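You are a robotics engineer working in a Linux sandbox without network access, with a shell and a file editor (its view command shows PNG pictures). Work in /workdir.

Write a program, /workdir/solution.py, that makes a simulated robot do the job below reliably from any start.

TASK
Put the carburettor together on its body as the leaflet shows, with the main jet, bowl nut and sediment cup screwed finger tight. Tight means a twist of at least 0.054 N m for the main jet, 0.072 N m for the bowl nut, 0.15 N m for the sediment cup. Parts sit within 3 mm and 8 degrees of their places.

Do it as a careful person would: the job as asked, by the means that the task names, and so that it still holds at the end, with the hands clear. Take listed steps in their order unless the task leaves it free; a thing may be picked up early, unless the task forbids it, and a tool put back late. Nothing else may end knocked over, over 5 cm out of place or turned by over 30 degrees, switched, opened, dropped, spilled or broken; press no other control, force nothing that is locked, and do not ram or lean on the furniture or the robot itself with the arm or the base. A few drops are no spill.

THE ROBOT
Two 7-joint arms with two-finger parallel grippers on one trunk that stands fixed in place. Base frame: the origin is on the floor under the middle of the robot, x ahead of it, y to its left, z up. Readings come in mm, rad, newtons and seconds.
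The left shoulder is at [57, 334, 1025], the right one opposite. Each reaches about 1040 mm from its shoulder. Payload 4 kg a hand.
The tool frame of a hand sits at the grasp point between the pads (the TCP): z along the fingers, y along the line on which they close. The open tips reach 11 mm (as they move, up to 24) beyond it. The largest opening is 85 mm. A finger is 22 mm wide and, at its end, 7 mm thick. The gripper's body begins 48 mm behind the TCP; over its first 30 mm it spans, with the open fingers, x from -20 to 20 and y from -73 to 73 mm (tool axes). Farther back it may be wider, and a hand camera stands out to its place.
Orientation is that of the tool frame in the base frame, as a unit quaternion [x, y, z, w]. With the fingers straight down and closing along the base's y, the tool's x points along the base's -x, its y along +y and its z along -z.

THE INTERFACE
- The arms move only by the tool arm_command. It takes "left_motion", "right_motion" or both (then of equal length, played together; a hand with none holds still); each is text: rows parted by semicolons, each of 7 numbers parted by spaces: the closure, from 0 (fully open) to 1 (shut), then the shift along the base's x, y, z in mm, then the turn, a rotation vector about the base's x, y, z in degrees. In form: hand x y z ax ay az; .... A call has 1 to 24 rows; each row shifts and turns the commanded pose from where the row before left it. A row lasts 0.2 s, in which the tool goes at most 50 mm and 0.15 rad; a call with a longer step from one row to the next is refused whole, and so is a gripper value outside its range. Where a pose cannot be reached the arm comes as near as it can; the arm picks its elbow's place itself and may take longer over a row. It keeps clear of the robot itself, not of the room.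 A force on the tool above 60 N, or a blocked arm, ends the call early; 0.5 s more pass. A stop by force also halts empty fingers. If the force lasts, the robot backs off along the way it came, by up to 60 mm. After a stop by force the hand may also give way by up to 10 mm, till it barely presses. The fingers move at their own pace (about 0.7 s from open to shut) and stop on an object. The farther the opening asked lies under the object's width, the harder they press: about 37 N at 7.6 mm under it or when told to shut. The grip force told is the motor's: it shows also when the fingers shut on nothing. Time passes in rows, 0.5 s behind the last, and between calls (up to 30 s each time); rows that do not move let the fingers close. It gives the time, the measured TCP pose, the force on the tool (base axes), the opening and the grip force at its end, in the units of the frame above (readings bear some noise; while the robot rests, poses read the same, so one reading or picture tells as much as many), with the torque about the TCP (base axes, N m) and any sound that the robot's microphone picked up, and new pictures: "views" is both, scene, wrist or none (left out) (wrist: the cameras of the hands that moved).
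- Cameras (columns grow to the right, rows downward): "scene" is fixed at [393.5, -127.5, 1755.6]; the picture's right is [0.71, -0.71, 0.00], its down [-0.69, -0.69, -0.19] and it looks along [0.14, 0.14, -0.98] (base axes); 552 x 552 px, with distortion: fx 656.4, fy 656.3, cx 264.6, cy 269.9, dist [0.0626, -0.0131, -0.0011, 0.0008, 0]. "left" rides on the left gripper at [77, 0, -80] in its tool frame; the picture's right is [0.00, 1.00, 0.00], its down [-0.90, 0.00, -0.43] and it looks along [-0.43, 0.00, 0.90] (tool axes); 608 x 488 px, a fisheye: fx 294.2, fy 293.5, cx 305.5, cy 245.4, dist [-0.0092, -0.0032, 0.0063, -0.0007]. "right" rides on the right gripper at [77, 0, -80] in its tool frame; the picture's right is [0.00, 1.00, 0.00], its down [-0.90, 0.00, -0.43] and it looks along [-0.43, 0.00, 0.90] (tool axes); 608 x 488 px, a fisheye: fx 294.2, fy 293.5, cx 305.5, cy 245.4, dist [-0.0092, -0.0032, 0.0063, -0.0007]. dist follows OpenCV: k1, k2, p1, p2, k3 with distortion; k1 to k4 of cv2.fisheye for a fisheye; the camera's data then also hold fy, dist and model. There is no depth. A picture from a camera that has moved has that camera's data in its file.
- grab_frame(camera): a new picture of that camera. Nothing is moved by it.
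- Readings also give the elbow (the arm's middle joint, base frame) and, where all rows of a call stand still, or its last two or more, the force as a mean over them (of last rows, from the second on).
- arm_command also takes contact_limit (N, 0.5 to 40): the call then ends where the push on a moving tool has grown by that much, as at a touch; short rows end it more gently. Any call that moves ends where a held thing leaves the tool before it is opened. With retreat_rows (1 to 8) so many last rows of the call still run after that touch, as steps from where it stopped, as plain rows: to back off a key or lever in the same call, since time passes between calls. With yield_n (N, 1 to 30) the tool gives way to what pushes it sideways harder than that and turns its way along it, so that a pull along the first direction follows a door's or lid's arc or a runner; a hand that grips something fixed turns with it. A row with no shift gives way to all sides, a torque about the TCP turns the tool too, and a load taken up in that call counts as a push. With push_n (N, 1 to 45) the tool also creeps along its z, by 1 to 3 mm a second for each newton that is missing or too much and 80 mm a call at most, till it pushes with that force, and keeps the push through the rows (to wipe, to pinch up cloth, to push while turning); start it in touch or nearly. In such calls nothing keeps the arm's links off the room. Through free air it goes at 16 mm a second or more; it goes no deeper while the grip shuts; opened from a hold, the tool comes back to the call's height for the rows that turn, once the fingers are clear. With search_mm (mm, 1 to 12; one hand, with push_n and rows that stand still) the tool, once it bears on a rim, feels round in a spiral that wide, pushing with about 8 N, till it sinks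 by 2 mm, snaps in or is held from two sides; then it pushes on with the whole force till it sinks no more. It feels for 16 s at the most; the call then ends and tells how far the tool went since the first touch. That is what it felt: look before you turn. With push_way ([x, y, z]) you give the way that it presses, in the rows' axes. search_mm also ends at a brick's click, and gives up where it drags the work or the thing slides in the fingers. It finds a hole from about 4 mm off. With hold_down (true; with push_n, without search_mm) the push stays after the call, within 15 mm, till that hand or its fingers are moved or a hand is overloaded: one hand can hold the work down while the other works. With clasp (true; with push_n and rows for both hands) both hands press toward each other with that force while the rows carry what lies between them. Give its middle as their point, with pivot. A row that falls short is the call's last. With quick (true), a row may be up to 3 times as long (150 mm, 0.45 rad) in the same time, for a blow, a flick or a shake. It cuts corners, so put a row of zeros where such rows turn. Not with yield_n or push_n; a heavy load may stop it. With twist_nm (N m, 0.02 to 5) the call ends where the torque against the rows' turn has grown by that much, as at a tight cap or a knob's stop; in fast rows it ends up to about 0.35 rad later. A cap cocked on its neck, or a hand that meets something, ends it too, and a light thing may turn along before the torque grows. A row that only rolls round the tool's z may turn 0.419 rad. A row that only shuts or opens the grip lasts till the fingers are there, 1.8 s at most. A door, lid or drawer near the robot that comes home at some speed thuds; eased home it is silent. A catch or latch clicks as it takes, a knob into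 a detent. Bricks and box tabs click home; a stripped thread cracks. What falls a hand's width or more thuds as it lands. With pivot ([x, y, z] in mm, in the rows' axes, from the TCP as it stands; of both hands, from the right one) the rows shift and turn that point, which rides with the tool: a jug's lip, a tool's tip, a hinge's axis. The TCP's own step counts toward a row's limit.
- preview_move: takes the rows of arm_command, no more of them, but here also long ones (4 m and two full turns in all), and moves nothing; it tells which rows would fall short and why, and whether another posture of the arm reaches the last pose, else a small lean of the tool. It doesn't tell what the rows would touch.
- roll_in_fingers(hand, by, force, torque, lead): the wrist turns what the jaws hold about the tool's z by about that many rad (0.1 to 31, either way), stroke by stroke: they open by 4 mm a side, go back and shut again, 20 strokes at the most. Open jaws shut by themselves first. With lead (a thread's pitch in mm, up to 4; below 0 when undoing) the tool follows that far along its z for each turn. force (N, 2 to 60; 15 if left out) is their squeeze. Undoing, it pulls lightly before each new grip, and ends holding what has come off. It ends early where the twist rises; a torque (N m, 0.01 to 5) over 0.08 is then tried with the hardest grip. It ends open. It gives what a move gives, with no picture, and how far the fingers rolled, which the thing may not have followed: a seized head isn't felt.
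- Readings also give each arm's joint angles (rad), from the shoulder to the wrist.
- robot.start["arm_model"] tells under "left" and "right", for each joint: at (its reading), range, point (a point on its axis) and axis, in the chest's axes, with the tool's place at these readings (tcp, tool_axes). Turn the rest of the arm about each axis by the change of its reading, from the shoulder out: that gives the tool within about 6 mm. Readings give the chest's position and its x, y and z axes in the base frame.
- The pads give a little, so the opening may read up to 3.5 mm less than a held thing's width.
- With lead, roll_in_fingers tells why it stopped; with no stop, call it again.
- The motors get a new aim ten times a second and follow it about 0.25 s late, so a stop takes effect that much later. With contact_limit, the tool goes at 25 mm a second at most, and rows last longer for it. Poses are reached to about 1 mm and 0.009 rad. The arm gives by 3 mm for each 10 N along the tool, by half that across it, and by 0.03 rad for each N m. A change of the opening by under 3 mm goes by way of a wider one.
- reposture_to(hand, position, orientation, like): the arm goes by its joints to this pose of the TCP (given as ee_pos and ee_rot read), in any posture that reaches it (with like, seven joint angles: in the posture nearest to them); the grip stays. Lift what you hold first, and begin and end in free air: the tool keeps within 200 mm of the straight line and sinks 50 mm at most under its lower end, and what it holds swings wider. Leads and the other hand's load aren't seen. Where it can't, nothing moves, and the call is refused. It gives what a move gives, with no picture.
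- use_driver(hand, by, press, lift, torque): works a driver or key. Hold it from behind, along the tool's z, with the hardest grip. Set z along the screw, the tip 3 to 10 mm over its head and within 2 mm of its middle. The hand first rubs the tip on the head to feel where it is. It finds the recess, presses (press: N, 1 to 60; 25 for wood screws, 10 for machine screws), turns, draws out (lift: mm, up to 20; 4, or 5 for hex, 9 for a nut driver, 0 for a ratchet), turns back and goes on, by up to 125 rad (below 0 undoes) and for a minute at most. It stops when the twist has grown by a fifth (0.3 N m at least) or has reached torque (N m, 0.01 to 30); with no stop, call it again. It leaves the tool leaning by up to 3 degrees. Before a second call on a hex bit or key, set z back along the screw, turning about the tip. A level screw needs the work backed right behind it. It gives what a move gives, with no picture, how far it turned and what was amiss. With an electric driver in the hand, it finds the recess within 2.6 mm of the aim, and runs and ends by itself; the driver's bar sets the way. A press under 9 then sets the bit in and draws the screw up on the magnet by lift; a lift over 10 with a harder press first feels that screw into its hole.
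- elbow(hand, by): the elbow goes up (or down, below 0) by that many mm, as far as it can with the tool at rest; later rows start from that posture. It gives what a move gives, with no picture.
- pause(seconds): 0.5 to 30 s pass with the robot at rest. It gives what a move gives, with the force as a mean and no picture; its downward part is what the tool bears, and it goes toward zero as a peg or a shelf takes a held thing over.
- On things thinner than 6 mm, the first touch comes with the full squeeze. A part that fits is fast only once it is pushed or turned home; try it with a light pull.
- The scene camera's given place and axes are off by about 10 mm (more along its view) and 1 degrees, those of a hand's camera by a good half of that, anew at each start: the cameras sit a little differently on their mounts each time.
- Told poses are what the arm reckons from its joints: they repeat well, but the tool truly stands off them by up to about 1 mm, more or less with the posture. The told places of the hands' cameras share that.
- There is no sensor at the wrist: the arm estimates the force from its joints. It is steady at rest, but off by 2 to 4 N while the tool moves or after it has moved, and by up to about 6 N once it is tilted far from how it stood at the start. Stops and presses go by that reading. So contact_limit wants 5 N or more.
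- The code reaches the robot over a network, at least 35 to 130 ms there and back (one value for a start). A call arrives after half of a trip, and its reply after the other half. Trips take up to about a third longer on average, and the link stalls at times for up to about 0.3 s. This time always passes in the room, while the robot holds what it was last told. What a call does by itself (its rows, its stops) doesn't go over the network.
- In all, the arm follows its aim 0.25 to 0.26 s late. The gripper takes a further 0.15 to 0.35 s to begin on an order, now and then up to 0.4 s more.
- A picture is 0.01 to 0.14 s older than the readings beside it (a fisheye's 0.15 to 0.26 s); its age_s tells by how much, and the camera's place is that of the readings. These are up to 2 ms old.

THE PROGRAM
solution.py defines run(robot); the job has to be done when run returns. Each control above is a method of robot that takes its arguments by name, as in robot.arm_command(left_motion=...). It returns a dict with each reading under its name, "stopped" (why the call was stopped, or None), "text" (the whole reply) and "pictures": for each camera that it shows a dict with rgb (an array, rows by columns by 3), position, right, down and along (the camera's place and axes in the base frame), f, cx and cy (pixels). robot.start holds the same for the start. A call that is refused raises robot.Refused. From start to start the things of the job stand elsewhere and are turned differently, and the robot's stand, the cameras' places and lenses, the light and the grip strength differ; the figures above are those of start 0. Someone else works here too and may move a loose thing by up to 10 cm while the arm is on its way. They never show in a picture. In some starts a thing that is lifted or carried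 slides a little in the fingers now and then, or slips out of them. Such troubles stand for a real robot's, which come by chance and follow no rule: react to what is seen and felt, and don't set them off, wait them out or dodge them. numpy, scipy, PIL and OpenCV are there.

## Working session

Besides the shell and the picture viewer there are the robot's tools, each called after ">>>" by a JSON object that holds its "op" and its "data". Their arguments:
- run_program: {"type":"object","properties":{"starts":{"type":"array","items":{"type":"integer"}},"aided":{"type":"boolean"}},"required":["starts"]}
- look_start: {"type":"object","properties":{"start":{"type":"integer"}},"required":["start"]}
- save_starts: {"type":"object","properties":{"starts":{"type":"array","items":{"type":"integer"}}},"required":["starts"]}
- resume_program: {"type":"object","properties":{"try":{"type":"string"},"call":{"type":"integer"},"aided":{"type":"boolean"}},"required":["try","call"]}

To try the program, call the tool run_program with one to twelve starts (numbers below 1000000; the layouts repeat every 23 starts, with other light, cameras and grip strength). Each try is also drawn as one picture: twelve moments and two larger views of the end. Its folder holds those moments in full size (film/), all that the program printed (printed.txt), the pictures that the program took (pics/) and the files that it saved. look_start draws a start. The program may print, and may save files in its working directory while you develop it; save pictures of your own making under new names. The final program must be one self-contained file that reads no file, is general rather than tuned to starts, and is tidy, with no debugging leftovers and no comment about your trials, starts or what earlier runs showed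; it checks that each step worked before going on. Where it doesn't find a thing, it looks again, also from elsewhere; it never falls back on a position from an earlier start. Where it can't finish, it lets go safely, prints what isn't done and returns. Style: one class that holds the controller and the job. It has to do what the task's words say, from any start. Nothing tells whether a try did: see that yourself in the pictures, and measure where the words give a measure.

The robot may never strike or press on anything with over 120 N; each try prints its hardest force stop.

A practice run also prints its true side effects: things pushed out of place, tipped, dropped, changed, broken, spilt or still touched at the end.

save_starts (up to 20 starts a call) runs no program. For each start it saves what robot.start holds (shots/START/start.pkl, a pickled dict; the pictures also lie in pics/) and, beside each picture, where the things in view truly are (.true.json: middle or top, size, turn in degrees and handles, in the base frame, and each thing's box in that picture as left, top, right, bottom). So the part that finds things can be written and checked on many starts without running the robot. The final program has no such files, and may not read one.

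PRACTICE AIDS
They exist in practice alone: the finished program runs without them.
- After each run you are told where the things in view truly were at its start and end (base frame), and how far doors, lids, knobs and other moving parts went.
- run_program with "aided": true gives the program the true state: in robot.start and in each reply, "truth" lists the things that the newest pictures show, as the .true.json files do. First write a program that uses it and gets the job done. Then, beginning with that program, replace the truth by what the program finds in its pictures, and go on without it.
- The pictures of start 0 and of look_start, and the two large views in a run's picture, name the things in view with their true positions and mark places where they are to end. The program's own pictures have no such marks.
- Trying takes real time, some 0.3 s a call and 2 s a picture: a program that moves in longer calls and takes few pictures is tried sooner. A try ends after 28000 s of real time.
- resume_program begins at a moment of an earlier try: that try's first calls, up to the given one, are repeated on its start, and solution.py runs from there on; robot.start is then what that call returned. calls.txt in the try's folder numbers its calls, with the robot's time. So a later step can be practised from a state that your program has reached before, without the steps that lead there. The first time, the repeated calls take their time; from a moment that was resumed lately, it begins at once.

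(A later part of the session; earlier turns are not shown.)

```bash
cd /workdir && cat src/a_*.py src/b_*.py
```

```text
"""Puts a float carburettor together with the right hand and its camera.

Every thing on the table is a model of simple prisms. The models are found in the pictures by
their edges and colours, and they also tell where the hand has room. Lengths are in mm and
angles in degrees. A model's z axis points up as it sits in the finished carburettor.
"""
from types import SimpleNamespace as Record

import cv2
import numpy as np
from scipy.spatial import KDTree
from scipy.spatial.transform import Rotation

X, Y, Z = np.eye(3)
# Materials. ANY is for solids that only stand for the room something takes.
BRASS, STEEL, CAST, CREAM, BLACK, RED, GREEN, BLUE, MESH, PAINT, WOOD, PAPER, ANY = range(13)


def changed(record, **fields):
    return Record(**{**vars(record), **fields})


def unit(vectors):
    return vectors / (np.linalg.norm(vectors, axis=-1, keepdims=True) + 1e-12)


def wrap(angle):
    return (angle + 180) % 360 - 180


def bearing(vector):
    return np.degrees(np.arctan2(vector[1], vector[0]))


def turn(degrees):
    """The matrix of a rotation vector."""
    return Rotation.from_rotvec(degrees, degrees=True).as_matrix()


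def turn_between(start, end):
    return Rotation.from_matrix(end @ start.T).as_rotvec(degrees=True)


def tilt(thing):
    """The angle between a thing's z axis and the upright."""
    return np.degrees(np.arccos(thing.axes[2, 2].clip(-1, 1)))


def hand_axes(heading, lean):
    """Tool axes: the camera is on the heading's side, and the fingers lean toward it."""
    return turn(heading * Z) @ turn(-lean * Y) @ np.diag([1., -1., -1.])


def heading_and_lean(axes):
    """The inverse of hand_axes."""
    forward = unit(np.cross(Z, axes[:, 1]))
    return bearing(forward), np.degrees(np.arctan2(forward @ axes[:, 2], -axes[2, 2]))


def grid(*spans, step):
    """Offsets that reach so far to both sides along each axis."""
    ticks = [np.arange(-(span // step), span // step + 1) * step for span in spans]
    return np.stack(np.meshgrid(*ticks), -1).reshape(-1, len(spans))


def solid(foot, head, low, high, material, bore=0., middle=(0, 0)):
    """The solid between two level convex outlines, with an upright round bore at its middle."""
    return Record(material=material, bore=bore, middle=np.array(middle, float), weight=float(material != ANY),
                  bottom=np.c_[foot, np.full(len(foot), low)],
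                  top=np.c_[head, np.full(len(head), high)])


def circle(radius, at=(0, 0), sides=36):
    angles = (np.arange(sides) + .5) * 2 * np.pi / sides
    return radius * np.c_[np.cos(angles), np.sin(angles)] + at


def oblong(left, right, front, back):
    return np.array([[left, front], [right, front], [right, back], [left, back]], float)


def disc(radius, low, high, material, at=(0, 0), bore=0., top_radius=None):
    return solid(circle(radius, at), circle(top_radius or radius, at), low, high, material, bore, at)


def hexagon(across, low, high, material, bore=0.):
    outline = circle(across / np.sqrt(3), sides=6)
    return solid(outline, outline, low, high, material, bore)


def block(left, right, front, back, low, high, material):
    outline = oblong(left, right, front, back)
    return solid(outline, outline, low, high, material, middle=outline.mean(0))


def telling(piece, weight):
    """A solid whose edges count for more than their length, since they tell the most."""
    piece.weight = weight
    return piece


def model(*solids, step=.7, axes=np.eye(3)):
    """Samples of the solids' edges and faces, and the planes that bound each solid, turned to the axes."""
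    edges, faces, hulls = [], [], []

    def shares(length):
        count = max(1, round(length / step))
        return (np.arange(count)[:, None] + .5) / count

    def add_edge(start, end, one, other):
        length = np.linalg.norm(end - start)
        along = shares(length)
        weight = length / len(along) * piece.weight
        edges.extend([*point, *(end - start) / length, *one, *other, weight]
                     for point in start + along * (end - start))

    def add_face(a, b, c, d, normal, material):
        width = np.linalg.norm(b - a + c - d) / 2
        height = np.linalg.norm(d - a + c - b) / 2
        u, v = shares(width / 2), shares(height / 2)[:, None]
        points = ((1 - v) * (a + u * (b - a)) + v * (d + u * (c - d))).reshape(-1, 3)
        faces.extend([*point, *normal, material, width * height / len(points)] for point in points)

    for piece in solids:
        bottom, top, sides = piece.bottom, piece.top, len(piece.top)
        normals = unit(np.cross(np.roll(bottom, -1, 0) - bottom, top - bottom))
        if piece.bore < .6 * np.linalg.norm(top[0, :2] - piece.middle):
            reaches = np.r_[(normals * top).sum(1), top[0, 2], -bottom[0, 2]]
            hulls.append((np.vstack([normals, Z, -Z]) @ axes.T, reaches))
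        for i in range(sides):
            add_face(bottom[i - 1], bottom[i], top[i], top[i - 1], normals[i - 1], piece.material)
            add_edge(bottom[i], top[i], normals[i - 1], normals[i])
        for rim, facing in (top, Z), (bottom, -Z):
            centre = np.r_[piece.middle, rim[0, 2]]
            inner = centre + piece.bore * unit(rim - centre)
            for i in range(sides):
                add_edge(rim[i - 1], rim[i], normals[i - 1], facing)
                add_face(rim[i - 1], rim[i], inner[i], inner[i - 1], facing, piece.material)
            mouth = np.c_[circle(piece.bore, piece.middle), np.full(36, rim[0, 2])]
            for i in range(36 if piece.bore else 0):
                add_edge(mouth[i - 1], mouth[i], facing, unit(centre - mouth[i]))
    edges, faces = np.array(edges), np.array(faces)
    edges[:, :12] = edges[:, :12] @ np.kron(np.eye(4), axes.T)
    faces[:, :6] = faces[:, :6] @ np.kron(np.eye(2), axes.T)
    points = np.vstack([edges[:, :3], faces[:, :3]])
    points = points[np.unique((points / step).round(), axis=0, return_index=True)[1]]
    return Record(edges=edges, faces=faces, hulls=hulls, points=points, radius=np.linalg.norm(points, axis=1).max())


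def placed(shape, origin, axes=np.eye(3)):
    return Record(shape=shape, origin=np.array(origin, float), axes=axes)


def resting(shape, point, level, axes):
    """The shape with these axes, over the point and down on the level."""
    return placed(shape, [*point[:2], level - (shape.edges[:, :3] @ axes[2]).min()], axes)


def in_world(thing, points):
    return np.asarray(points) @ thing.axes.T + thing.origin


def in_thing(thing, points):
    return (np.asarray(points) - thing.origin) @ thing.axes


def sunk(thing, others):
    """The share of a thing that lies well inside the others."""
    points = in_world(thing, thing.shape.points[::3])
    inside = np.zeros(len(points), bool)
    for other in others:
        for normals, reaches in other.shape.hulls:
            inside |= (in_thing(other, points) @ normals.T < reaches - 1.5).all(1)
    return inside.mean()


def grip_on(thing, tcp, axes):
    """The thing as it lies in the axes of a hand at this pose."""
    return placed(thing.shape, (thing.origin - tcp) @ axes, axes.T @ thing.axes)


def carried(grip, tcp, axes):
    return placed(grip.shape, tcp + axes @ grip.origin, axes @ grip.axes)


def holding(grip, origin, axes):
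    """The pose of the hand that holds a thing at this origin and with these axes."""
    axes = axes @ grip.axes.T
    return origin - axes @ grip.origin, axes


def paced(steps, pace):
    """The same way in rows of at most pace mm and 8 degrees that set off and end gently."""
    effort = np.maximum(np.linalg.norm(steps[:, :3], axis=1) / pace,
                        np.linalg.norm(steps[:, 3:], axis=1) / 8) + 1e-6
    rows = np.r_[.4, np.ones(int(effort.sum()) + 1), .4]
    marks = np.r_[0, np.cumsum(rows)] * effort.sum() / rows.sum()
    sums = np.vstack([np.zeros(6), np.cumsum(steps, 0)])
    way = [np.interp(marks, np.r_[0, np.cumsum(effort)], column) for column in sums.T]
    return np.diff(np.transpose(way), axis=0)


SEAT, BOSS = (0, -15.5), (68, 0)
BODY = model(
    block(-59.3, 94.3, -44.3, 47.3, 0, 6, PAINT),
    *[disc(4.6, 6, 7, STEEL, (x, y)) for x in (-50, 85) for y in (-35, 38)],
    block(-35, 35, 33.4, 38.6, 6, 52.5, PAINT),
    block(-29, 29, -33, 33, 12, 47, ANY),
    block(30, 55, -7, 7, 41, 54, ANY),
    disc(32, 54.3, 60, CAST),
    disc(26.4, 60, 66, CAST, bore=24),
    disc(6.9, 60, 79, CAST),
    disc(6.9, 79, 80, CAST, bore=3.25, top_radius=6),
    disc(5.2, 60, 65, BRASS, SEAT, bore=3),
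    block(-8.8, -5.5, -23.1, -16, 60, 83, CAST),
    block(5.5, 8.8, -23.1, -16, 60, 83, CAST),
    disc(14.9, 41, 60, CAST, BOSS),
    disc(9, 60, 68, CAST, BOSS, bore=6.35),
    block(65, 71, -35, -15, 45, 51, ANY),
    step=1.5)
PLATE = model(block(-59.3, 94.3, -44.3, 47.3, 0, 6, PAINT), step=4)
LEAFLET = model(solid(oblong(-210, 210, 0, 193), oblong(-210, 210, 134, 136), 0, 265, PAPER, middle=(0, 135)), step=5)
FLOAT_OUTLINE = np.array([turn(angle * Z)[:2, 0] * 22.8 for angle in np.linspace(61, 299, 25)])
# The loose things, the most telling first.
SHAPES = {
    'jet board': model(block(-85, 85, -55, 55, 0, 12, WOOD), block(-24, -16, 14, 38, 12, 20, WOOD),
                       block(56, 64, 8.5, 43.5, 12, 20, WOOD), disc(2, 12, 20, WOOD, (20, 26)),
                       *[disc(radius, 11.9, 12.1, BLACK, (x, -28))
                         for x, radius in ((-60, 3.5), (-20, 3.3), (20, 3), (60, 6.2))], step=1.5),
    'float bowl': model(disc(29.2, -14.9, 13.3, BRASS), disc(29.2, 13.3, 14.6, BRASS, top_radius=28),
                        disc(27, -15, -14.9, BRASS), telling(disc(2.8, 14.6, 14.7, BRASS), 9), step=1),
    'seal board': model(block(-42, 42, -42, 42, 0, 10, WOOD), block(-20, -12, -34, 34, 10, 18, WOOD),
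                        block(12, 20, -34, 34, 10, 18, WOOD), step=1.5),
    'notched rest': model(block(-16, 16, -16, 16, 0, 4.6, WOOD), block(-6, 6, -6, 6, 4.6, 13.8, WOOD)),
    'float': model(solid(FLOAT_OUTLINE, FLOAT_OUTLINE, -7.8, 7.8, CREAM, bore=7.7),
                   telling(block(11, 23.2, -4.8, 4.8, 1.3, 2.2, STEEL), 5), step=1),
    'bowl seal': model(disc(29.6, -.4, .4, BLACK, bore=26.7), disc(29, -1, 1, ANY, bore=27), step=1),
    'cup seal': model(disc(13.5, -.8, 1, GREEN, bore=9.9)),
    'fibre washer': model(disc(7.8, -.6, 1, RED, bore=3.1)),
    'hinge pin': model(disc(1.4, -12.9, 12.9, STEEL), *[telling(disc(1.4, z, z + .1, STEEL), 3) for z in (-13, 12.9)],
                       axes=turn(90 * X)),
    'sediment cup': model(disc(12.9, -16.5, 7, CAST), disc(12.9, 7, 9, CAST, top_radius=11.8),
                          hexagon(15.4, 9, 16.5, CAST)),
    'main jet': model(disc(2.6, -14, -9, BRASS), hexagon(11.7, -9, 1, BRASS), disc(2.3, 1, 13.8, BRASS)),
    'fuel strainer': model(disc(5.9, -11, -9, BLUE), disc(5.9, -9, -1, MESH), disc(5.9, -1, 1, BLUE),
                           disc(5.9, 1, 9, MESH), disc(5.9, 9, 11, BLUE)),
    'bowl nut': model(hexagon(14, -5.5, 5.5, STEEL, bore=2.7)),
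    'emulsion tube': model(disc(2.9, -9.8, 9.4, BRASS), disc(2.9, 9.4, 10, BRASS, top_radius=2.4)),
    'float needle': model(disc(1.1, -10, -8, RED, top_radius=2.7), disc(2.7, -8, 9.7, STEEL))}
# The turn about z after which a thing that is not round looks the same again.
PERIODS = {'jet board': 360, 'seal board': 180, 'notched rest': 90, 'float': 360, 'hinge pin': 180,
           'sediment cup': 60, 'main jet': 60, 'bowl nut': 60}
# By how much the parts may have fallen over; by less than 60 they lean on something.
FALLS = {'float bowl': (180, 90, 20), 'float': (180, -90, 20), 'bowl seal': (12,), 'sediment cup': (180, 90, 45),
         'main jet': (107, 90, 45), 'fuel strainer': (90, 45), 'bowl nut': (90, 45), 'emulsion tube': (90, 40),
         'float needle': (90, 40)}
# The thin parts are laid out on holders, where they are looked for first.
HOLDERS = {'bowl seal': ('seal board', (0, 0, 19)), 'cup seal': ('jet board', (60, 26, 21)),
           'fibre washer': ('jet board', (-20, 26, 21)), 'hinge pin': ('notched rest', (0, 0, 15))}


def part(seat, sign, width, tips, entry, rest=None, floor=None, give=2.5, squeeze=0, ahead=0, aside=0,
         ways=range(0, 360, 10), leeway=3, within=.4, sag=.3, reversible=False, keyed=False, pitch=0, twist=0):
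    """How a part is held and put in. Heights are those of its middle, in the body's axes.

    seat: where it ends. sign: the merit from which a close look is believed to show it.
    width, squeeze: its width in the grip and the opening asked. ways: headings to take it from.
    tips: the fingertips' height on it. ahead, aside: its place between the pads.
    entry: just clear of what it goes into. rest: where it comes to bear.
    floor: for a part that is let fall, the lowest that the fingertips may go instead.
    give: how far short of that it may stop. within: how exactly it is brought over its seat.
    sag: how far it may tilt as it is gripped.
    leeway: how much more than it must the hand may lean as it puts the part in.
    reversible: it is the same from both ends. keyed: its x axis must end toward the body's front.
    pitch, twist: of its thread, and when it is tight.
    """
    slipped = max(width - 3.5, squeeze + .7)
    return Record(**locals())


FLATS = range(30, 360, 60)
# The parts in the leaflet's order.
PARTS = {
    'emulsion tube': part((0, 0, 64), .2, 5.9, tips=2, entry=90, floor=82, within=.25, reversible=True),
    'main jet': part((0, 0, 89), .19, 12, tips=-4.5, entry=94, rest=92, give=1.3, ways=FLATS, pitch=.8, twist=.054),
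    'float needle': part((*SEAT, 64), .16, 5.5, tips=4.5, entry=78.2, floor=83.7, give=1.3, ahead=4, within=.2),
    'float': part((0, 0, 74), .26, 46, tips=-4, entry=98, rest=74, squeeze=38, leeway=10, keyed=True,
                  ways=[way + off for way in (0, 180) for off in range(-44, 45, 11)]),
    'hinge pin': part((0, -19.7, 79), .15, 26, tips=-4, entry=84.5, rest=79, give=2, ahead=5, ways=(0, 180),
                      sag=1.5, keyed=True),
    'bowl seal': part((0, 0, 61), .33, 4.5, tips=-3.2, entry=86, floor=83, squeeze=3, aside=26.95, leeway=20, sag=3),
    'float bowl': part((0, 0, 77), .24, 58.5, tips=-5, entry=98, rest=77, squeeze=50, leeway=10),
    'fibre washer': part((0, 0, 93), .3, 16, tips=-2.5, entry=104, rest=95.5, leeway=20, sag=1.5),
    'bowl nut': part((0, 0, 100), .23, 14, tips=-3, entry=108.5, rest=104.5, give=2, ways=FLATS, reversible=True,
                     pitch=.8, twist=.072),
    'fuel strainer': part((*BOSS, 71), .22, 12, tips=2, entry=79, rest=71, leeway=8, reversible=True),
    'cup seal': part((*BOSS, 61), .35, 27, tips=-3, entry=69, floor=60.7, squeeze=23, leeway=20, sag=1.5),
    'sediment cup': part((*BOSS, 78.8), .2, 25.8, tips=-6.5, entry=98.5, rest=82.5, give=1.3, pitch=1.25, twist=.15)}


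def fingertip(gap):
    """How far the fingertips reach beyond the TCP at this opening."""
    return np.sqrt(57.15 ** 2 - (gap / 2 - 5.4) ** 2) - 32.95


def hand_boxes(gap):
    """The low and high corners of boxes that enclose the +y half of the hand, in tool axes."""
    inner, tip = gap / 2, fingertip(gap)
    boxes = np.array([[-11, inner, tip - 38, 11, inner + 7.5, tip],
                      [-9, inner, tip - 45, 9, inner + 14, tip - 9],
                      [-15, inner, -60, 15, inner + 33, tip - 41],
                      [-20, 0, -80, 20, 73, -42],
                      [-42, 0, -140, 42, 50, -78],
                      [0, 0, -125, 105, 30, -65],
                      [-50, 0, -360, 50, 50, -140]])
    return boxes[:, :3], boxes[:, 3:]


# How much more room each of these boxes is given than the fingers' ends.
MARGINS = np.array([0, 0, 2, 4, 4, 4, 4])


# For each material: log(red / green), log(blue / green) and log(green), then the spread of each.
COLOURS = np.array([[.15, -.55, -.2, .09, .2, .6],
                    [.02, -.03, -.1, .06, .08, .8],
                    [.01, -.03, -.1, .03, .04, .6],
                    [.02, -.12, .5, .04, .06, .35],
                    [.0, -.03, -1.1, .13, .18, .4],
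                    [.62, -.2, -.35, .2, .13, .4],
                    [-.35, -.38, -.1, .18, .12, .4],
                    [-.27, .38, -.35, .15, .16, .65],
                    [-.1, .14, -.05, .13, .17, .55],
                    [-.21, .21, -.35, .07, .06, .45],
                    [.17, -.31, .25, .045, .07, .4],
                    [.01, -.03, .55, .05, .06, .25]], np.float32)
TABLE_COLOUR = np.array([0, 0, -.22, .04, .05, .17], np.float32)
FAINT, COLOUR_WEIGHT, DOUBT = .025, .2, .02
MIDDLE = np.array([304, 244])
```

```bash
cd /workdir && cat src/c_*.py src/d_*.py
```

```text
def new_view(picture, tcp, axes, gap):
    """A hand picture with its edge and colour maps, both relative to the table's grey."""
    rgb = cv2.GaussianBlur(picture['rgb'].astype(np.float32), (0, 0), .7) + 4
    pixels = rgb[20:330:4, 90:520:4].reshape(-1, 3)
    pixels = pixels[(pixels[:, 1] > 50) & (pixels[:, 1] < 210)]
    tints = np.log(pixels[:, [0, 2]] / pixels[:, 1:2])
    tint = np.zeros(2)
    for spread in .25, .15, .1, .06:
        distance = np.linalg.norm(tints - tint, axis=1)
        plain = distance <= max(spread, np.percentile(distance, 5))
        tint = np.median(tints[plain], axis=0)
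    rgb /= np.median(pixels[plain], axis=0)
    across, down = (cv2.Sobel(rgb, -1, *order) / 8 for order in ((1, 0), (0, 1)))
    red, green, blue = np.log(rgb).transpose(2, 0, 1)
    low, high = hand_boxes(gap)
    boxes = [np.r_[side * np.eye(3), -side * np.eye(3)] for side in (np.ones(3), np.array([1, -1, 1]))]
    hand = Record(hulls=[(planes, np.r_[b, -a] + .6) for planes in boxes for a, b in zip(low[:4], high[:4])],
                  radius=110)
    return Record(
        slopes=np.dstack([(a * b).mean(2) for a, b in ((across, across), (across, down), (down, down))]),
        colours=np.dstack([red - green, blue - green, green]),
        told=Rotation.from_matrix(np.transpose([picture[k] for k in ('right', 'down', 'along')])).as_matrix(),
        focal=np.array([picture['f'], picture['fy']]), centre=np.array([picture['cx'], picture['cy']]),
        distortion=np.r_[picture['dist'][::-1], 1], hand=placed(hand, tcp, axes), covers=[])


def mounted(view, mount):
    """The view from a camera that sits at mount: its place from the TCP and its turn, in told axes."""
    return changed(view, eye=view.hand.origin + view.told @ mount[:3], facing=view.told @ turn(mount[3:]))


def from_hand(view, things):
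    """The view in the axes of the hand that took it, with the things that then stood around."""
    hand, *covers = (grip_on(thing, view.hand.origin, view.hand.axes) for thing in (view.hand, *things))
    return changed(view, eye=in_thing(view.hand, view.eye), facing=view.hand.axes.T @ view.facing,
                   hand=hand, covers=covers)


def project(view, points):
    local = (points - view.eye) @ view.facing
    aside = np.hypot(local[..., :1], local[..., 1:2]) + 1e-9
    angle = np.minimum(np.arctan2(aside, local[..., 2:]), 1.3)
    return local[..., :2] / aside * angle * np.polyval(view.distortion, angle ** 2) * view.focal + view.centre


def rays(view, pixels):
    plane = (pixels - view.centre) / view.focal
    bent = np.linalg.norm(plane, axis=1, keepdims=True) + 1e-9
    angle = bent / np.polyval(view.distortion, bent ** 2)
    return np.c_[plane / bent * np.sin(angle), np.cos(angle)] @ view.facing.T


def sample(image, pixels):
    """The image's values at an array of pixels with two leading axes."""
    return cv2.remap(image, pixels.astype(np.float32), None, cv2.INTER_LINEAR, borderMode=cv2.BORDER_REPLICATE)


def hidden(eye, points, things):
    """Which points lie behind or in one of the things, as seen from the eye."""
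    behind = np.zeros(len(points), bool)
    for thing in things:
        start = in_thing(thing, points)
        way = in_thing(thing, eye) - start
        nearest = start + way * (-(start * way).sum(1) / (way * way).sum(1)).clip(0, 1)[:, None]
        near = ~behind & ((nearest * nearest).sum(1) < thing.shape.radius ** 2)
        start, way = start[near], way[near]
        for normals, reaches in thing.shape.hulls if len(way) else ():
            rate = way @ normals.T + 1e-9
            crossing = (reaches - .15 - start @ normals.T) / rate
            behind[near] |= np.where(rate < 0, crossing, 0).max(1).clip(0) < np.where(rate > 0, crossing, 1).min(1)
    return behind


def in_sight(view, points, things):
    """Which points the picture shows, neither behind the hand nor behind one of the things."""
    pixels = project(view, points)
    inside = (np.linalg.norm((pixels - view.centre) / view.focal, axis=1) < 1) & (abs(pixels - MIDDLE) < MIDDLE - 6).all(1)
    return inside & ~hidden(view.eye, points, [view.hand, *view.covers, *things])


def shown(thing, view, others, count):
    """Evenly spread samples of the edges and of the faces that the view shows of a thing."""
    eye = in_thing(thing, view.eye)
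    edges, faces = thing.shape.edges, thing.shape.faces
    sight = unit(eye - edges[:, :3])
    one, other = (edges[:, 6:9] * sight).sum(1), (edges[:, 9:12] * sight).sum(1)
    sharp = (edges[:, 6:9] * edges[:, 9:12]).sum(1) < .9
    drawn = (one * other < 0) | sharp & (one + other > 0)
    lengths = drawn * edges[:, 12] * np.linalg.norm(np.cross(sight, edges[:, 3:6]), axis=1)
    areas = faces[:, 7] * (faces[:, 3:6] * unit(eye - faces[:, :3])).sum(1).clip(0) * (faces[:, 6] != ANY)
    materials = faces[:, 6].astype(int)
    areas /= np.sqrt(np.bincount(materials, areas) + .01 * areas.sum())[materials]
    kept = []
    for samples, weights in (edges, lengths), (faces, areas):
        sums = np.cumsum(weights)
        samples = samples[np.searchsorted(sums, (np.arange(count) + .5) / count * sums[-1])]
        kept.append(samples[in_sight(view, in_world(thing, samples[:, :3]), [thing, *others])])
    return kept


def edge_normals(thing, view, edges):
    """Where edge samples lie in the picture, and the directions across them."""
    pixels = project(view, in_world(thing, edges[:, :3]))
    along = unit(project(view, in_world(thing, edges[:, :3] + .05 * edges[:, 3:6])) - pixels)
    return pixels, along[:, ::-1] * [1, -1]


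def edge_slopes(view, pixels, normals):
    """The picture's slope across and along edges with these normals."""
    xx, xy, yy = np.moveaxis(sample(view.slopes, pixels), -1, 0)
    x, y = normals.T
    across = xx * x * x + 2 * xy * x * y + yy * y * y
    return np.sqrt(across.clip(0)), np.sqrt((xx + yy - across).clip(0))


def colour_match(colours, materials):
    """From 1 for the colour of each material down to -1 for another; the table's own grey tells nothing."""
    def like(known):
        return 1 / (1 + (((colours - known[..., :3]) / known[..., 3:]) ** 2).sum(-1) ** 2 / 40)
    not_wood = 1 - .7 * like(COLOURS[WOOD]) * (materials == BRASS)
    return like(COLOURS[materials]) * not_wood * (2 - like(TABLE_COLOUR)) - 1


def cleared(view, things):
    """The view without the edges that these things account for."""
    known = np.zeros(view.slopes.shape[:2], np.uint8)
    for thing in things:
        pixels = project(view, in_world(thing, shown(thing, view, things, 900)[0][:, :3])).round().astype(int)
        known[pixels[:, 1], pixels[:, 0]] = 1
    known = cv2.dilate(known, cv2.getStructuringElement(cv2.MORPH_ELLIPSE, (7, 7)))
    return changed(view, slopes=view.slopes * (1 - known[..., None]))


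def scores(thing, views, others=(), shifts=np.zeros((1, 3)), count=90):
    """How well the thing's edges and colours agree with the views, at each of the shifts."""
    total, weights = np.zeros((2, len(shifts))), 1e-9
    for view in views:
        edges, faces = shown(thing, view, others, count)
        if min(len(edges), len(faces)) < count / 8:
            continue
        pixels = project(view, in_world(thing, edges[:, :3]) + shifts[:, None])
        across, along = edge_slopes(view, pixels, edge_normals(thing, view, edges)[1])
        colours = sample(view.colours, project(view, in_world(thing, faces[:, :3]) + shifts[:, None]))
        weight = len(edges) / np.linalg.norm(view.eye - thing.origin) ** 2
        total[0] += weight * (across / (across + FAINT) - along / (along + FAINT)).mean(1)
        total[1] += weight * COLOUR_WEIGHT * colour_match(colours, faces[:, 6].astype(int)).mean(1)
        weights += weight * (.85 + .15 * count / len(edges))
    return total / weights


def matches(thing, view, others, reach, count):
    """For the thing's edge samples, the edges in the picture within reach pixels."""
    edges = shown(thing, view, others, count)[0]
    if len(edges) < 5:
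        return []
    pixels, normals = edge_normals(thing, view, edges)
    offsets = np.arange(-reach - .5, reach + .6, .5)
    across, along = edge_slopes(view, pixels + offsets[:, None, None] * normals, normals)
    before, here, after = across[:-3], across[1:-2], across[2:-1]
    merit = (across / (across + FAINT) - along / (along + FAINT))[1:-2] * (here > before) * (here >= after)
    best = (merit / (1 + (offsets[1:-2, None] / reach) ** 2)).argmax(0)
    column = np.arange(len(edges))
    left, top, right = (across[np.clip(best + k, 0, len(offsets) - 1), column] for k in (-1, 1, 3))
    offset = offsets[best + 1] + (.5 * (right - left) / (2 * top - left - right + 1e-9)).clip(-.5, .5)
    return [Record(view=view, points=edges[:, :3], normals=normals,
                   pixels=pixels + offset[:, None] * normals, weights=merit[best, column].clip(0))]


def shifted(thing, change, frame=np.eye(3)):
    """The thing after a shift and a turn that are given in the frame's axes."""
    return placed(thing.shape, thing.origin + frame @ change[:3], turn(frame @ change[3:6]) @ thing.axes)


def solve(residuals, weights, slack, spread, change=None):
    """The change of some values, each within about its slack, that best cancels the residuals."""
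    change = np.zeros(len(slack)) if change is None else change
    free = np.diag(slack)[np.flatnonzero(slack)]
    scaled = np.linalg.lstsq(free.T, change, rcond=None)[0]
    for _ in range(4):
        misses = residuals(scaled @ free)
        rates = np.array([residuals(scaled @ free + 1e-4 * row) - misses for row in free]) * 1e4
        trust = weights / (1 + (misses / spread) ** 2)
        scaled -= np.linalg.solve((rates * trust) @ rates.T + np.eye(len(free)), rates @ (trust * misses) + scaled)
    return scaled @ free


def misses(thing, found, mount=None):
    """By how many pixels the thing's edges miss those that were found."""
    return np.concatenate([
        ((project(m.view if mount is None else mounted(m.view, mount), in_world(thing, m.points)) - m.pixels)
         * m.normals).sum(1) for m in found])


def refine(thing, views, others, slack, reaches=(4, 2.5, 1.5), count=250, frame=np.eye(3)):
    """The thing shifted and turned, within the six slacks, so that its edges fit the views."""
    change = np.zeros(6)
    for reach in reaches:
        found = [m for view in views for m in matches(shifted(thing, change, frame), view, others, reach, count)]
        if found:
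            change = solve(lambda x: misses(shifted(thing, x, frame), found),
                           np.concatenate([m.weights for m in found]), slack, reach / 3, change)
    return shifted(thing, change, frame)


def merit(thing, views, others=(), shifts=np.zeros((1, 3)), count=200):
    return scores(thing, views, others, shifts, count).sum(0)


def search(starts, views, others, span, keep=3):
    """The merit of the best fit to the views, and that fit, from starts shifted level by up to span."""
    scale = max(view.focal[0] / np.linalg.norm(view.eye - starts[0].origin) for view in views)
    step = np.clip(2.2 / scale, span / 10, span / 3)
    shifts = grid(span, span, 0, step=step)
    options = []
    for thing in starts:
        merits = merit(thing, views, others, shifts, 60)
        options.append((merits.max(), placed(thing.shape, thing.origin + shifts[merits.argmax()], thing.axes)))
    reaches = np.geomspace(max(4, 2 * step * scale), 1.5, 4)
    fits = []
    for _, thing in sorted(options, key=lambda option: -option[0])[:keep]:
        askew = round(tilt(thing)) % 90 > 0
        fit = refine(thing, views, others, [step, step, .1 + askew, 8 * askew, 8 * askew, 8], reaches, 150)
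        fits.append((merit(fit, views, others)[0] - DOUBT * (int(tilt(thing) > 1) + askew), fit))
    return best_of(fits)


def best_of(options):
    return max(options, key=lambda option: option[0])


def spots(shape, views, height, others, count):
    """The likeliest places, at this height, for a thing of this shape's colours and size."""
    areas = np.bincount(shape.faces[:, 6].astype(int), shape.faces[:, 7], ANY + 1)[:ANY]
    size = np.sqrt(areas.sum() / 6)
    width = max(.35 * size, .8 * np.linalg.norm(shape.points[:, :2], axis=1).min())
    found = []
    for view in views:
        blur = max(2.5, width * view.focal[0] / (view.eye[2] - height))
        evidence = np.max([colour_match(view.colours, m) for m in np.flatnonzero(areas > .1 * areas.sum())], 0)
        evidence = (evidence + .7).clip(0, 1.2)
        if size < 30:
            slopes = view.slopes * (evidence / (view.slopes[..., 0] + view.slopes[..., 2] + 2 * FAINT ** 2))[..., None]
            xx, xy, yy = cv2.GaussianBlur(slopes, (0, 0), blur, borderType=cv2.BORDER_CONSTANT).transpose(2, 0, 1)
            evidence = xx + yy - np.hypot(xx - yy, 2 * xy)
        else:
            evidence = cv2.GaussianBlur(evidence, (0, 0), blur, borderType=cv2.BORDER_CONSTANT)
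        rows, columns = np.nonzero((evidence == cv2.dilate(evidence, np.ones((7, 7)))) & (evidence > .03))
        sights = rays(view, np.c_[columns, rows])
        points = view.eye + sights * ((height - view.eye[2]) / np.minimum(sights[:, 2:], -.01))
        free = in_sight(view, points - 12 * sights, others) & (sights[:, 2] < -.45)
        free &= ~hidden(view.eye, points + 15 * sights, [other for other in others if other.shape is LEAFLET])
        found += zip(evidence[rows, columns][free], points[free])
    if not found:
        return []
    strengths, points = map(np.array, zip(*found))
    strengths /= np.sqrt(1 + sum(in_sight(view, points + 10 * Z, others) for view in views))
    near = np.linalg.norm(points[:, None] - points, axis=2) < 6 + size / 3
    best = []
    while len(best) < count and strengths.any():
        group = near[(near @ strengths).argmax()] * strengths
        best.append(group @ points / group.sum())
        strengths = strengths * (np.linalg.norm(points - best[-1], axis=1) > 8 + size / 2) * (group == 0)
    return best


def calibrate(body, views, mount, rise=20):
    """The body's place, at most about rise higher or lower, and the camera's mount, from views of the body."""
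    found = []
    for view in views:
        view = [mounted(view, mount)]
        shifts = grid(16, 16, 0, step=1.)
        own = placed(BODY, body.origin + shifts[merit(body, view, (), shifts).argmax()], body.axes)
        own = refine(own, view, (), [5, 5, 10, 1, 1, 3], (5, 3, 2), 600)
        found += matches(own, view[0], (), 2, 600)
    slack = [20, 20, rise, 0, 0, 5, 6, 6, 6, 1, 1, 1]
    change = None
    for spread in 10, 3, 1, .5, .5:
        change = solve(lambda x: misses(shifted(body, x), found, mount + x[6:]),
                       np.concatenate([m.weights for m in found]), slack, spread, change)
        if spread <= 1:
            found = [m for view in views
                     for m in matches(shifted(body, change), mounted(view, mount + change[6:]), (), 2, 1200)]
    return shifted(body, change), mount + change[6:]


LEAST_RADIUS, MOST_ROLL = 262, 160
CAMERA = np.array([77, 0, -80])
PARKED = np.array([200, 70, 175])
# Ways from pose to pose: so far drawn in, so far raised, and whether the hand is set upright.
DETOURS = [(inward, upward, upright) for inward, upward in (
    (0, 0), (0, 40), (0, 80), (70, 40), (70, 100), (140, 100), (70, 200), (140, 300)) for upright in (0, 1)]
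# Where a part may lie, on the body and on the table: the height, the sides in the body's axes, and
# how many spots are tried there. Then places from which to look the table over.
SEARCH_LEVELS = (95, (-35, 35, -35, 35), 1), (65, (-35, 85, -35, 35), 2), (10, (-475, 510, -220, 270), 8)
STATIONS = [(337, -60), (207, -60), (17, -100), (-173, -60), (-303, -60)]
MORE_STATIONS = [(-300, 130), (330, 130), (-420, 20), (450, 20), (-110, -150), (140, -150), (-200, 200), (230, 200)]
# Merits from which a fit is worth a closer look, is believed, and is beyond doubt.
POSSIBLE, LIKELY, SURE = .12, .2, .36
PLAY, HOVER, TRIES = 11, 22, 5
LEANS = *range(-35, -10, 5), *range(-10, 11, 2), *range(15, 66, 5)


class Mishap(Exception):
    """Something went wrong that another try may mend."""


class Lost(Exception):
    """A part is nowhere to be seen."""


class Assembly:
    """The robot's controller and the job."""

    def __init__(self, robot):
        self.robot = robot
        self.state = {}
        self.note(robot.start)
        arm = robot.start['arm_model']['right']
        joints = np.array(arm['point'])
        self.shoulder = np.r_[joints[0, :2], joints[1, 2]] + robot.start['chest position']
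        self.links = np.linalg.norm(joints[[3, 5]] - joints[[1, 3]], axis=1)
        self.hand_length = np.linalg.norm(arm['tcp'] - joints[5])
        self.closure = 0.
        self.table = 740.
        self.mount = None
        self.things = {}
        self.failures = []
        self.handled = set()
        self.held = self.grip = self.first_grip = None
        self.glimpses = []
```

```bash
cd /workdir && cat src/e_*.py src/f_*.py
```

```text
    # ---- the arm ----

    def note(self, reply):
        self.state.update(reply)
        self.tcp = np.array(self.state['right_ee_pos'])
        self.axes = Rotation.from_quat(self.state['right_ee_rot']).as_matrix()
        self.gap = self.state['right_finger_gap']
        return self.state['stopped']

    def send(self, steps, **options):
        """Plays rows of shifts and turns; returns why they were stopped, or None."""
        rows = [' '.join(f'{value:.4f}' for value in (self.closure, *step)) for step in steps]
        for first in range(0, len(rows), 24):
            motion = ';'.join(rows[first:first + 24])
            if self.note(self.robot.arm_command(right_motion=motion, **options)):
                break
        if self.held and (self.gap < PARTS[self.held].slipped or 'left the tool' in (self.state['stopped'] or '')):
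            name = self.held
            self.let_go()
            self.things[name].origin[2] = self.table + 10
            raise Mishap('it slipped out of the fingers')
        return self.state['stopped']

    def let_go(self):
        """Notes the held part as loose, where it is now."""
        self.things[self.held] = carried(self.grip, self.tcp, self.axes)
        self.held = self.grip = None

    def open_to(self, gap):
        self.closure = float(np.clip(1 - gap / 85, 0, 1))
        self.send([np.zeros(6)])

    def move(self, tcp, axes=None, pace=20, **options):
        """A straight move, at most pace mm a row."""
        step = np.r_[tcp - self.tcp, np.zeros(3) if axes is None else turn_between(self.axes, axes)]
        count = int(max(np.linalg.norm(step[:3]) / pace, np.linalg.norm(step[3:]) / 8)) + 1
        return self.send([step / count] * count, **options)

    def spin(self, degrees, pace=3, **options):
        """Turns the hand about its fingers' axis, at most pace degrees a row."""
        count = int(abs(degrees) / pace) + 1
        return self.send([np.r_[0, 0, 0, degrees / count * self.axes[:, 2]]] * count, **options)

    def feel_to(self, tcp, axes=None):
        """A slow move that ends at a touch; returns how far short it ended."""
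        self.move(tcp, axes, pace=2, contact_limit=6)
        return np.linalg.norm(tcp - self.tcp)

    def steer(self, tcp, axes, point, within):
        """Takes a pose so that this point in the tool's axes is within so many mm, closer than shifts alone can."""
        for _ in range(14):
            lever = self.axes @ point
            shift = tcp - self.tcp
            miss = (shift + axes @ point - lever) * [1, 1, 0]
            if np.linalg.norm(miss) < within and abs(shift[2]) < .7:
                return
            if np.linalg.norm(shift[:2]) > .8 or abs(shift[2]) > .7:
                step = np.r_[.7 * shift, 0, 0, 0]
            elif np.linalg.norm(turn_between(self.axes, axes)[:2]) > 1.5:
                step = np.r_[miss, turn_between(self.axes, axes) / 2]
            else:
                step = np.r_[0, 0, 0, np.degrees(.8 * np.cross(lever, miss)[:2] / (lever @ lever)), 0]
            self.send([step])

    def polar(self, tcp, axes):
        """A pose as the wrist's radius and azimuth about the shoulder, height, roll and lean."""
        wrist = tcp - self.hand_length * axes[:, 2] - self.shoulder
        heading, lean = heading_and_lean(axes)
        return np.array([np.hypot(*wrist[:2]), bearing(wrist), tcp[2], wrap(heading - bearing(wrist)), lean])

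    def cartesian(self, radius, azimuth, height, roll, lean):
        """The inverse of polar, with the radius kept to what the arm can do."""
        axes = hand_axes(azimuth + roll, lean)
        rise = height - self.hand_length * axes[2, 2] - self.shoulder[2]
        radius = np.clip(radius, LEAST_RADIUS, np.sqrt((self.links.sum() - 4) ** 2 - rise ** 2))
        wrist = self.shoulder + turn(azimuth * Z) @ [radius, 0, rise]
        return wrist + self.hand_length * axes[:, 2], axes

    def posture(self, tcp, axes):
        """The joint angles for a pose, with the elbow at its highest."""
        wrist = tcp - self.hand_length * axes[:, 2] - self.shoulder
        upper, fore, span = *self.links, np.linalg.norm(wrist)
        bend = np.arccos(np.clip((span ** 2 - upper ** 2 - fore ** 2) / (2 * upper * fore), -1, 1))
        pitch = np.arccos(wrist[2] / span) - np.arctan2(fore * np.sin(bend), upper + fore * np.cos(bend))
        azimuth = np.arctan2(wrist[1], wrist[0])
        forearm = Rotation.from_euler('ZY', [azimuth, pitch + bend]).as_matrix()
        swing, flex, roll = Rotation.from_matrix(forearm.T @ axes * [-1, -1, 1]).as_euler('ZYZ')
        return np.array([azimuth, pitch, 0, bend, -swing, flex, -roll])

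    def reachable(self, tcp, axes, most_roll=MOST_ROLL):
        """Whether the arm can take the pose with its wrist neither straight nor at a stop."""
        place = self.polar(tcp, axes)
        span = np.linalg.norm(tcp - self.hand_length * axes[:, 2] - self.shoulder)
        swing, flex, roll = np.degrees(self.posture(tcp, axes)[4:])
        return (place[0] > LEAST_RADIUS - .1 and span < self.links.sum() - 3.9 and 11 < flex < 113
                and abs(swing) < 110 and max(abs(roll), abs(place[3])) <= most_roll)

    def least_lean(self, point):
        """The least lean with which the fingertips reach a point in the body's axes."""
        body = self.things['body']
        attitudes = [hand_axes(bearing(body.axes[:, 1]), lean) for lean in range(15)]
        return np.argmax([self.reachable(in_world(body, point) - fingertip(0) * axes[:, 2], axes) for axes in attitudes])

    def others(self, name=None):
        return [thing for key, thing in self.things.items() if key not in (name, self.held)]

    def obstacles(self, name=None):
        """Points on the surfaces of all known things but this one and the held one."""
        return np.vstack([np.zeros((1, 3))] + [in_world(thing, thing.shape.points) for thing in self.others(name)])

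    def room(self, tcp, axes, gap, points, grip=None):
        """The least distance from the hand, and a thing in its grip, to the points."""
        local = (points - tcp) @ axes
        low, high = hand_boxes(gap)
        mirrored = np.c_[local[:, 0], abs(local[:, 1]), local[:, 2]]
        boxes = [(mirrored, *box) for box in zip(low, high, MARGINS)]
        if grip is not None:
            load = in_world(grip, grip.shape.points)
            boxes.append((local, load.min(0), load.max(0), 0))
        squares = [(np.maximum(np.maximum(low - cloud, cloud - high), 0) ** 2).sum(1) for cloud, low, high, _ in boxes]
        return min(np.sqrt(square.min()) - box[3] for square, box in zip(squares, boxes))

    def over_table(self, tcp, axes, gap):
        """The least height of the hand over the table."""
        low, high = hand_boxes(gap)
        low[:, 1] = -high[:, 1]
        return tcp[2] - self.table + (np.minimum(low * axes[2], high * axes[2]).sum(1) - MARGINS).min()

    def travel(self, tcp, axes):
        """Goes to a pose in free air, round or over whatever is in the way."""
        start, end = self.polar(self.tcp, self.axes), self.polar(tcp, axes)
        wrist = np.degrees(self.state['right_joint angles'][6])
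        start[3] = wrist + wrap(start[3] - wrist)
        points = self.obstacles()[::5]
        span = np.linalg.norm(tcp - self.tcp) / 20 + abs(end - start)[3:].max() / 8
        routes = []
        for inward, upward, upright in DETOURS:
            shares = np.linspace(0, 1, int(span + (inward + upward) / 10) + 4)
            bulge = np.minimum(1, 5 * np.minimum(shares, 1 - shares))
            ahead = np.clip(1.2 * shares - .1, 0, 1) if upward else shares
            places = start + np.outer(ahead, end - start) + np.outer(bulge, [-inward, 0, upward, 0, 0])
            places[:, 4] -= upright * bulge * places[:, 4].clip(0)
            route = [self.cartesian(*place) for place in places]
            rooms = np.array([self.room(*pose, self.gap, points, self.grip) for pose in route])
            wanted = np.minimum(22, np.minimum(rooms[0] + 100 * shares, rooms[-1] + 100 * (1 - shares)))
            awkward = sum(not self.reachable(*pose, 180) for pose in route[1:-1])
            routes.append(((rooms - wanted).min() - 2 * min(awkward, 5), route))
            if routes[-1][0] > -2:
                break
        poses = [(self.tcp, self.axes)] + max(routes, key=lambda option: option[0])[1][1:]
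        steps = np.array([np.r_[b[0] - a[0], turn_between(a[1], b[1])] for a, b in zip(poses, poses[1:])])
        if self.send(paced(steps, 45 if self.held is None else 30)):
            raise Mishap('the hand was stopped on its way')
        self.raise_elbow()

    def raise_elbow(self):
        highest = self.shoulder[2] + self.links[0] * np.cos(self.posture(self.tcp, self.axes)[1])
        droop = highest - self.state['right_elbow'][2]
        if droop > 30:
            self.note(self.robot.elbow(hand='right', by=droop - 5))

    def viewpoint(self, target, roll=0, lean=-10, back=75, aside=0, name=None):
        """The free pose nearest to the wished one whose fingers point at the target, with nothing between."""
        options = []
        for extra in 0, 25, 50, 100, 200:
            for turned in range(-150, 151, 15):
                for leaned in range(-30, 61, 10):
                    axes = hand_axes(bearing(target - self.shoulder) + turned, leaned)
                    wished = target - axes @ [0, aside, back + extra]
                    cost = abs(turned - roll) / 3 + abs(leaned - lean) + extra
                    options.append((cost, wished, axes))
        points, others = self.obstacles()[::5], self.others(name)
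        best = np.inf, None
        for cost, wished, axes in sorted(options, key=lambda option: option[0]):
            if cost >= best[0]:
                break
            pose = self.cartesian(*self.polar(wished, axes))
            cost += 1.5 * np.linalg.norm(pose[0] - wished)
            if cost < best[0] and self.over_table(*pose, self.gap) > 25 and self.reachable(*pose):
                if name is not None:
                    cost += 60 * hidden(pose[0] + pose[1] @ CAMERA, target + grid(3, 3, 3, step=3), others).mean()
                if cost < best[0] and self.room(*pose, self.gap, points) > 12:
                    best = cost, pose
        if best[1] is None:
            raise Mishap('the hand cannot look there')
        return best[1]

    def park_left_hand(self):
        start = np.array(self.state['left_ee_pos'])
        shoulder = self.shoulder * [1, -1, 1]
        swing = wrap(bearing(PARKED) - bearing(start - shoulder))
        step = np.r_[shoulder + PARKED - start, 0, 0, swing] / 20
        row = ' '.join(f'{value:.3f}' for value in (0, *step))
        self.note(self.robot.arm_command(left_motion=';'.join([row] * 20)))

    # ---- finding things ----

    def picture(self):
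        self.note(self.robot.pause(seconds=.5))
        picture = self.robot.grab_frame(camera='right')['pictures']['right']
        view = new_view(picture, self.tcp, self.axes, self.gap)
        if self.mount is None:
            self.mount = np.r_[(picture['position'] - self.tcp) @ view.told, 0, 0, 0]
        return mounted(view, self.mount)

    def look(self, target, *wish, **options):
        self.travel(*self.viewpoint(target, *wish, **options))
        return self.picture()

    def look_over(self, station, roll=0):
        return self.look(in_world(self.things['body'], [*station, 0]), roll, 10, 150)

    def spot_body(self, views):
        """The merit of the body's best fit to the views, and that fit."""
        attitudes = [turn(way * Z) for way in range(0, 360, 15)]
        return best_of([(0, None)] + [
            search([placed(BODY, point - axes @ [17, 0, 6], axes) for axes in attitudes], views, [], 50, 5)
            for point in spots(PLATE, views, self.table + 6, [], 4)])

    def spot_leaflet(self, views):
        """The merit of the best fit of the leaflet, which stands behind the body, and that fit."""
        body = self.things['body']
        starts = [placed(LEAFLET, in_world(body, [x, 95, 0]), body.axes) for x in range(-180, 181, 60)]
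        return search([search(starts, views, [body], 60, 4)[1]], views, [body], 15)

    def find_body(self):
        """Finds the body and the leaflet from high above: first anywhere, then from in front of them."""
        height = self.table + 320
        self.move(np.r_[self.tcp[:2], max(self.tcp[2], height)])
        for azimuth, lean in (5, 20), (-35, 20), (45, 20), (20, 35), (-20, 35), (0, 0):
            self.travel(*self.cartesian(330, azimuth, height, 0, lean))
            worth, body = self.spot_body([self.picture()])
            if worth > LIKELY:
                away = (body.origin - self.shoulder)[:2]
                self.travel(*self.cartesian(np.linalg.norm(away) - 250, bearing(away), height, 0, 25))
                views = [self.picture()]
                worth, body = self.spot_body(views)
            if worth > LIKELY:
                self.things['body'] = body
                self.things['leaflet'] = self.spot_leaflet(views)[1]
                return
        raise Mishap('the body is not to be seen')

    def survey(self):
        """Learns where the camera sits on the hand, how high the body stands and where all things are."""
        middle = in_world(self.things['body'], [17, 0, 55])
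        views = [self.look(middle, roll, lean, 85, aside) for roll, lean, aside in (
            (0, 10, 0), (-75, 30, 45), (-150, -10, -20), (0, -20, -55), (75, 30, -45), (150, -10, 20))]
        body, mount = calibrate(self.things['body'], views, self.mount)
        if merit(body, [mounted(view, mount) for view in views])[0] < LIKELY:
            raise Mishap('the body does not look as it should')
        self.things['body'], self.mount = body, mount
        rise = self.touch([0, -5, 80])
        body.origin[2] += rise * (abs(rise) < 4)
        self.table = body.origin[2]
        self.open_to(85)
        views += [self.look_over(station) for station in STATIONS]
        body, self.mount = calibrate(self.things['body'], views, self.mount, rise=0)
        views = [mounted(view, self.mount) for view in views]
        self.things = {'body': body}
        self.things['leaflet'] = self.spot_leaflet(views)[1]
        for bar in LIKELY, POSSIBLE:
            for name in SHAPES:
                if name not in self.things:
                    self.guess(name, views, bar)

    def touch(self, point):
        """Feels with the shut fingers how far a surface is over a point in the body's axes."""
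        body = self.things['body']
        axes = hand_axes(bearing(body.axes[:, 1]), self.least_lean(np.add(point, [0, 9, 20])))
        tcp = in_world(body, point) - axes @ [-9, 0, fingertip(0)]
        self.open_to(0)
        self.travel(tcp + 20 * Z, axes)
        self.move(tcp + 8 * Z, axes)
        self.feel_to(tcp - 5 * Z, axes)
        self.note(self.robot.pause(seconds=.5))
        rise = self.tcp[2] - tcp[2]
        self.move(tcp + 25 * Z)
        return rise

    def levels(self, name, point, reach):
        """The heights of the table and of what else could bear a part near the point."""
        heights = [self.table]
        for other in self.others(name) if name in PARTS else ():
            faces = other.shape.faces
            faces = faces[(faces[:, 3:6] @ other.axes[2] > .95) & (faces[:, 6] != ANY)]
            tops = in_world(other, faces[:, :3])
            near = np.linalg.norm(tops[:, :2] - point[:2], axis=1) < reach
            for height in np.unique(tops[near, 2].round(1)):
                if faces[near & (abs(tops[:, 2] - height) < .5), 7].sum() > 50:
                    heights.append(height)
        return heights

    def fit(self, name, point, views, span):
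        """The merit of the best fit of a thing near the point, in any way it can rest, and that fit."""
        shape, others = SHAPES[name], self.others(name)
        views = sorted(views, key=lambda view: np.linalg.norm(view.eye - point)
                       + 500 * (not in_sight(view, point[None] + 10 * Z, others)[0]))[:3]
        fits = []
        holder = self.things.get(HOLDERS[name][0]) if name in HOLDERS else None
        if holder is not None and np.linalg.norm(in_thing(holder, point) - HOLDERS[name][1]) < span:
            home = in_world(holder, HOLDERS[name][1])
            fits.append(search([placed(shape, home, holder.axes @ turn(way * Z)) for way in (0, 90)], views, others, 4))
            if fits[0][0] > max(LIKELY, PARTS[name].sign):
                return fits[0]
        views = [cleared(view, others) for view in views]
        levels = self.levels(name, point, min(shape.radius, 20) + span / 2)
        spacing = 10 if np.linalg.norm(views[0].eye - point) < 200 else 20
        props = self.obstacles(name)
        props = props[np.linalg.norm(props - point, axis=1) < shape.radius + span]
        for fall in 0, *FALLS.get(name, ()):
            leaning = 0 < fall < 60
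            if fall % 180 and (best_of(fits)[0] > SURE or leaning and not len(props)):
                continue
            starts = [resting(shape, point, level, turn(way * Z) @ turn(fall * Y)) for level in levels
                      for way in range(0, 360 if fall % 180 else PERIODS.get(name, 1), spacing)]
            worth, thing = search(starts, views, others, span, 5)
            afloat = leaning and KDTree(props).query(in_world(thing, shape.points))[0].min() > 2.5
            unlikely = fall == 180 and name not in self.handled
            fits.append((worth - afloat - 2 * sunk(thing, others) - 4 * DOUBT * unlikely, thing))
        if name not in PARTS:
            starts = [shifted(fits[0][1], np.r_[0, 0, 0, (half + way) * Z]) for half in (0, 180) for way in range(-12, 13, 4)]
            worth, thing = search(starts, views, others, 15, 5)
            fits.append((worth - 2 * sunk(thing, others), thing))
        return best_of(fits)

    def guesses(self, name, views, wrong=(), on_body=False):
        """Merits and fits of where the views may show a thing, the likeliest first, but for wrong places."""
        shape, others = SHAPES[name], self.others(name)
        plain = [cleared(view, others) for view in views]
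        points = []
        home = name in HOLDERS and HOLDERS[name][0] in self.things
        if home:
            points.append(in_world(self.things[HOLDERS[name][0]], HOLDERS[name][1]))
        for height, (left, right, front, back), count in SEARCH_LEVELS[0 if on_body else -1:]:
            found = np.reshape(spots(shape, plain, self.table + height, others, 20), (-1, 3))
            points += [point for point, (x, y, _) in zip(found, in_thing(self.things['body'], found))
                       if left < x < right and front < y < back
                       and all(np.linalg.norm(point - other) > 12 for other in wrong)][:count]
        fits = []
        for point in points:
            fits.append(self.fit(name, point, views, max(12, .4 * shape.radius)))
            if fits[-1][0] > (LIKELY if home else SURE + .2 * (name not in PARTS)):
                return fits[-1:]
        return [(worth, thing) for worth, thing in sorted(fits, key=lambda fit: -fit[0])
                if worth > POSSIBLE and all(np.linalg.norm(thing.origin - other) > 6 for other in wrong)]

    def guess(self, name, views, bar=LIKELY):
        """Notes a thing at the likeliest place that the views show, if its merit there is over the bar."""
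        for worth, thing in self.guesses(name, views)[:1]:
            if worth > bar:
                self.things[name] = thing

    def look_closely(self, name, guess):
        """Looks at a guess from two sides; returns the merit of the part's best fit there, that fit and the views."""
        roll = self.polar(self.tcp, self.axes)[3]
        views = [self.look(guess.origin, side * np.copysign(40, roll), -5, 70, name=name) for side in (1, -1)]
        if name in HOLDERS:
            self.refit(HOLDERS[name][0], views)
        fits, others = [self.fit(name, guess.origin, views, 10)], self.others(name)
        for start in guess, fits[0][1]:
            askew = refine(start, views, others, [2, 2, 2, 6, 6, 6])
            fits.append((merit(askew, views, others)[0] - 4 * DOUBT - 2 * sunk(askew, others), askew))
        return *best_of(fits), views

    def refit(self, name, views):
        """Brings a holder up to date, or looks for it anew if the views do not show it where it was."""
        thing = self.things.pop(name, None)
        worth, thing = (0, None) if thing is None else search([thing], views, self.others(), 4)
        if worth > SURE:
            self.things[name] = thing
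        else:
            self.guess(name, views)
            if name not in self.things and thing is not None:
                self.things[name] = thing

    def sightings(self, name, last):
        """Searches for a part, from where it was last seen outward; yields what each close look shows.

        It yields None once it has looked at the whole table, and then looks at it from the side.
        """
        stations, views, wrong = MORE_STATIONS + STATIONS, [], []
        if last:
            near = in_thing(self.things['body'], last.origin)[:2]
            stations = [near] + sorted(stations, key=lambda station: np.linalg.norm(station - near))
            *sighting, views = self.look_closely(name, last)
            wrong.append(last.origin)
            yield sighting
        for roll in 0, 120:
            for station in stations:
                views = views[-2:] + [self.look_over(station, roll)]
                if name in HOLDERS and HOLDERS[name][0] not in self.things:
                    self.guess(HOLDERS[name][0], views)
                for _, guess in self.guesses(name, views, wrong, on_body=True)[:2]:
                    *sighting, close = self.look_closely(name, guess)
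                    views += close
                    wrong.append(guess.origin)
                    yield sighting
            yield None

    def locate(self, name):
        """Finds a part. A faint likeness far off, or where picks have failed, counts only if nothing is better."""
        self.open_to(max(self.gap, 60))
        last, sign, likenesses = self.things.pop(name, None), PARTS[name].sign, []
        for sighting in self.sightings(name, last):
            if sighting and sighting[0] > sign:
                worth, thing = sighting
                far = last is not None and np.linalg.norm((thing.origin - last.origin)[:2]) > 120
                failed = sum(np.linalg.norm(thing.origin - place) < 8 for place, _ in self.failures)
                likenesses.append((worth - .1 * far - .05 * max(0, failed - 1), thing))
            if likenesses and (sighting is None or best_of(likenesses)[0] > sign):
                self.things[name] = best_of(likenesses)[1]
                return
        raise Lost('it is not to be found')
```

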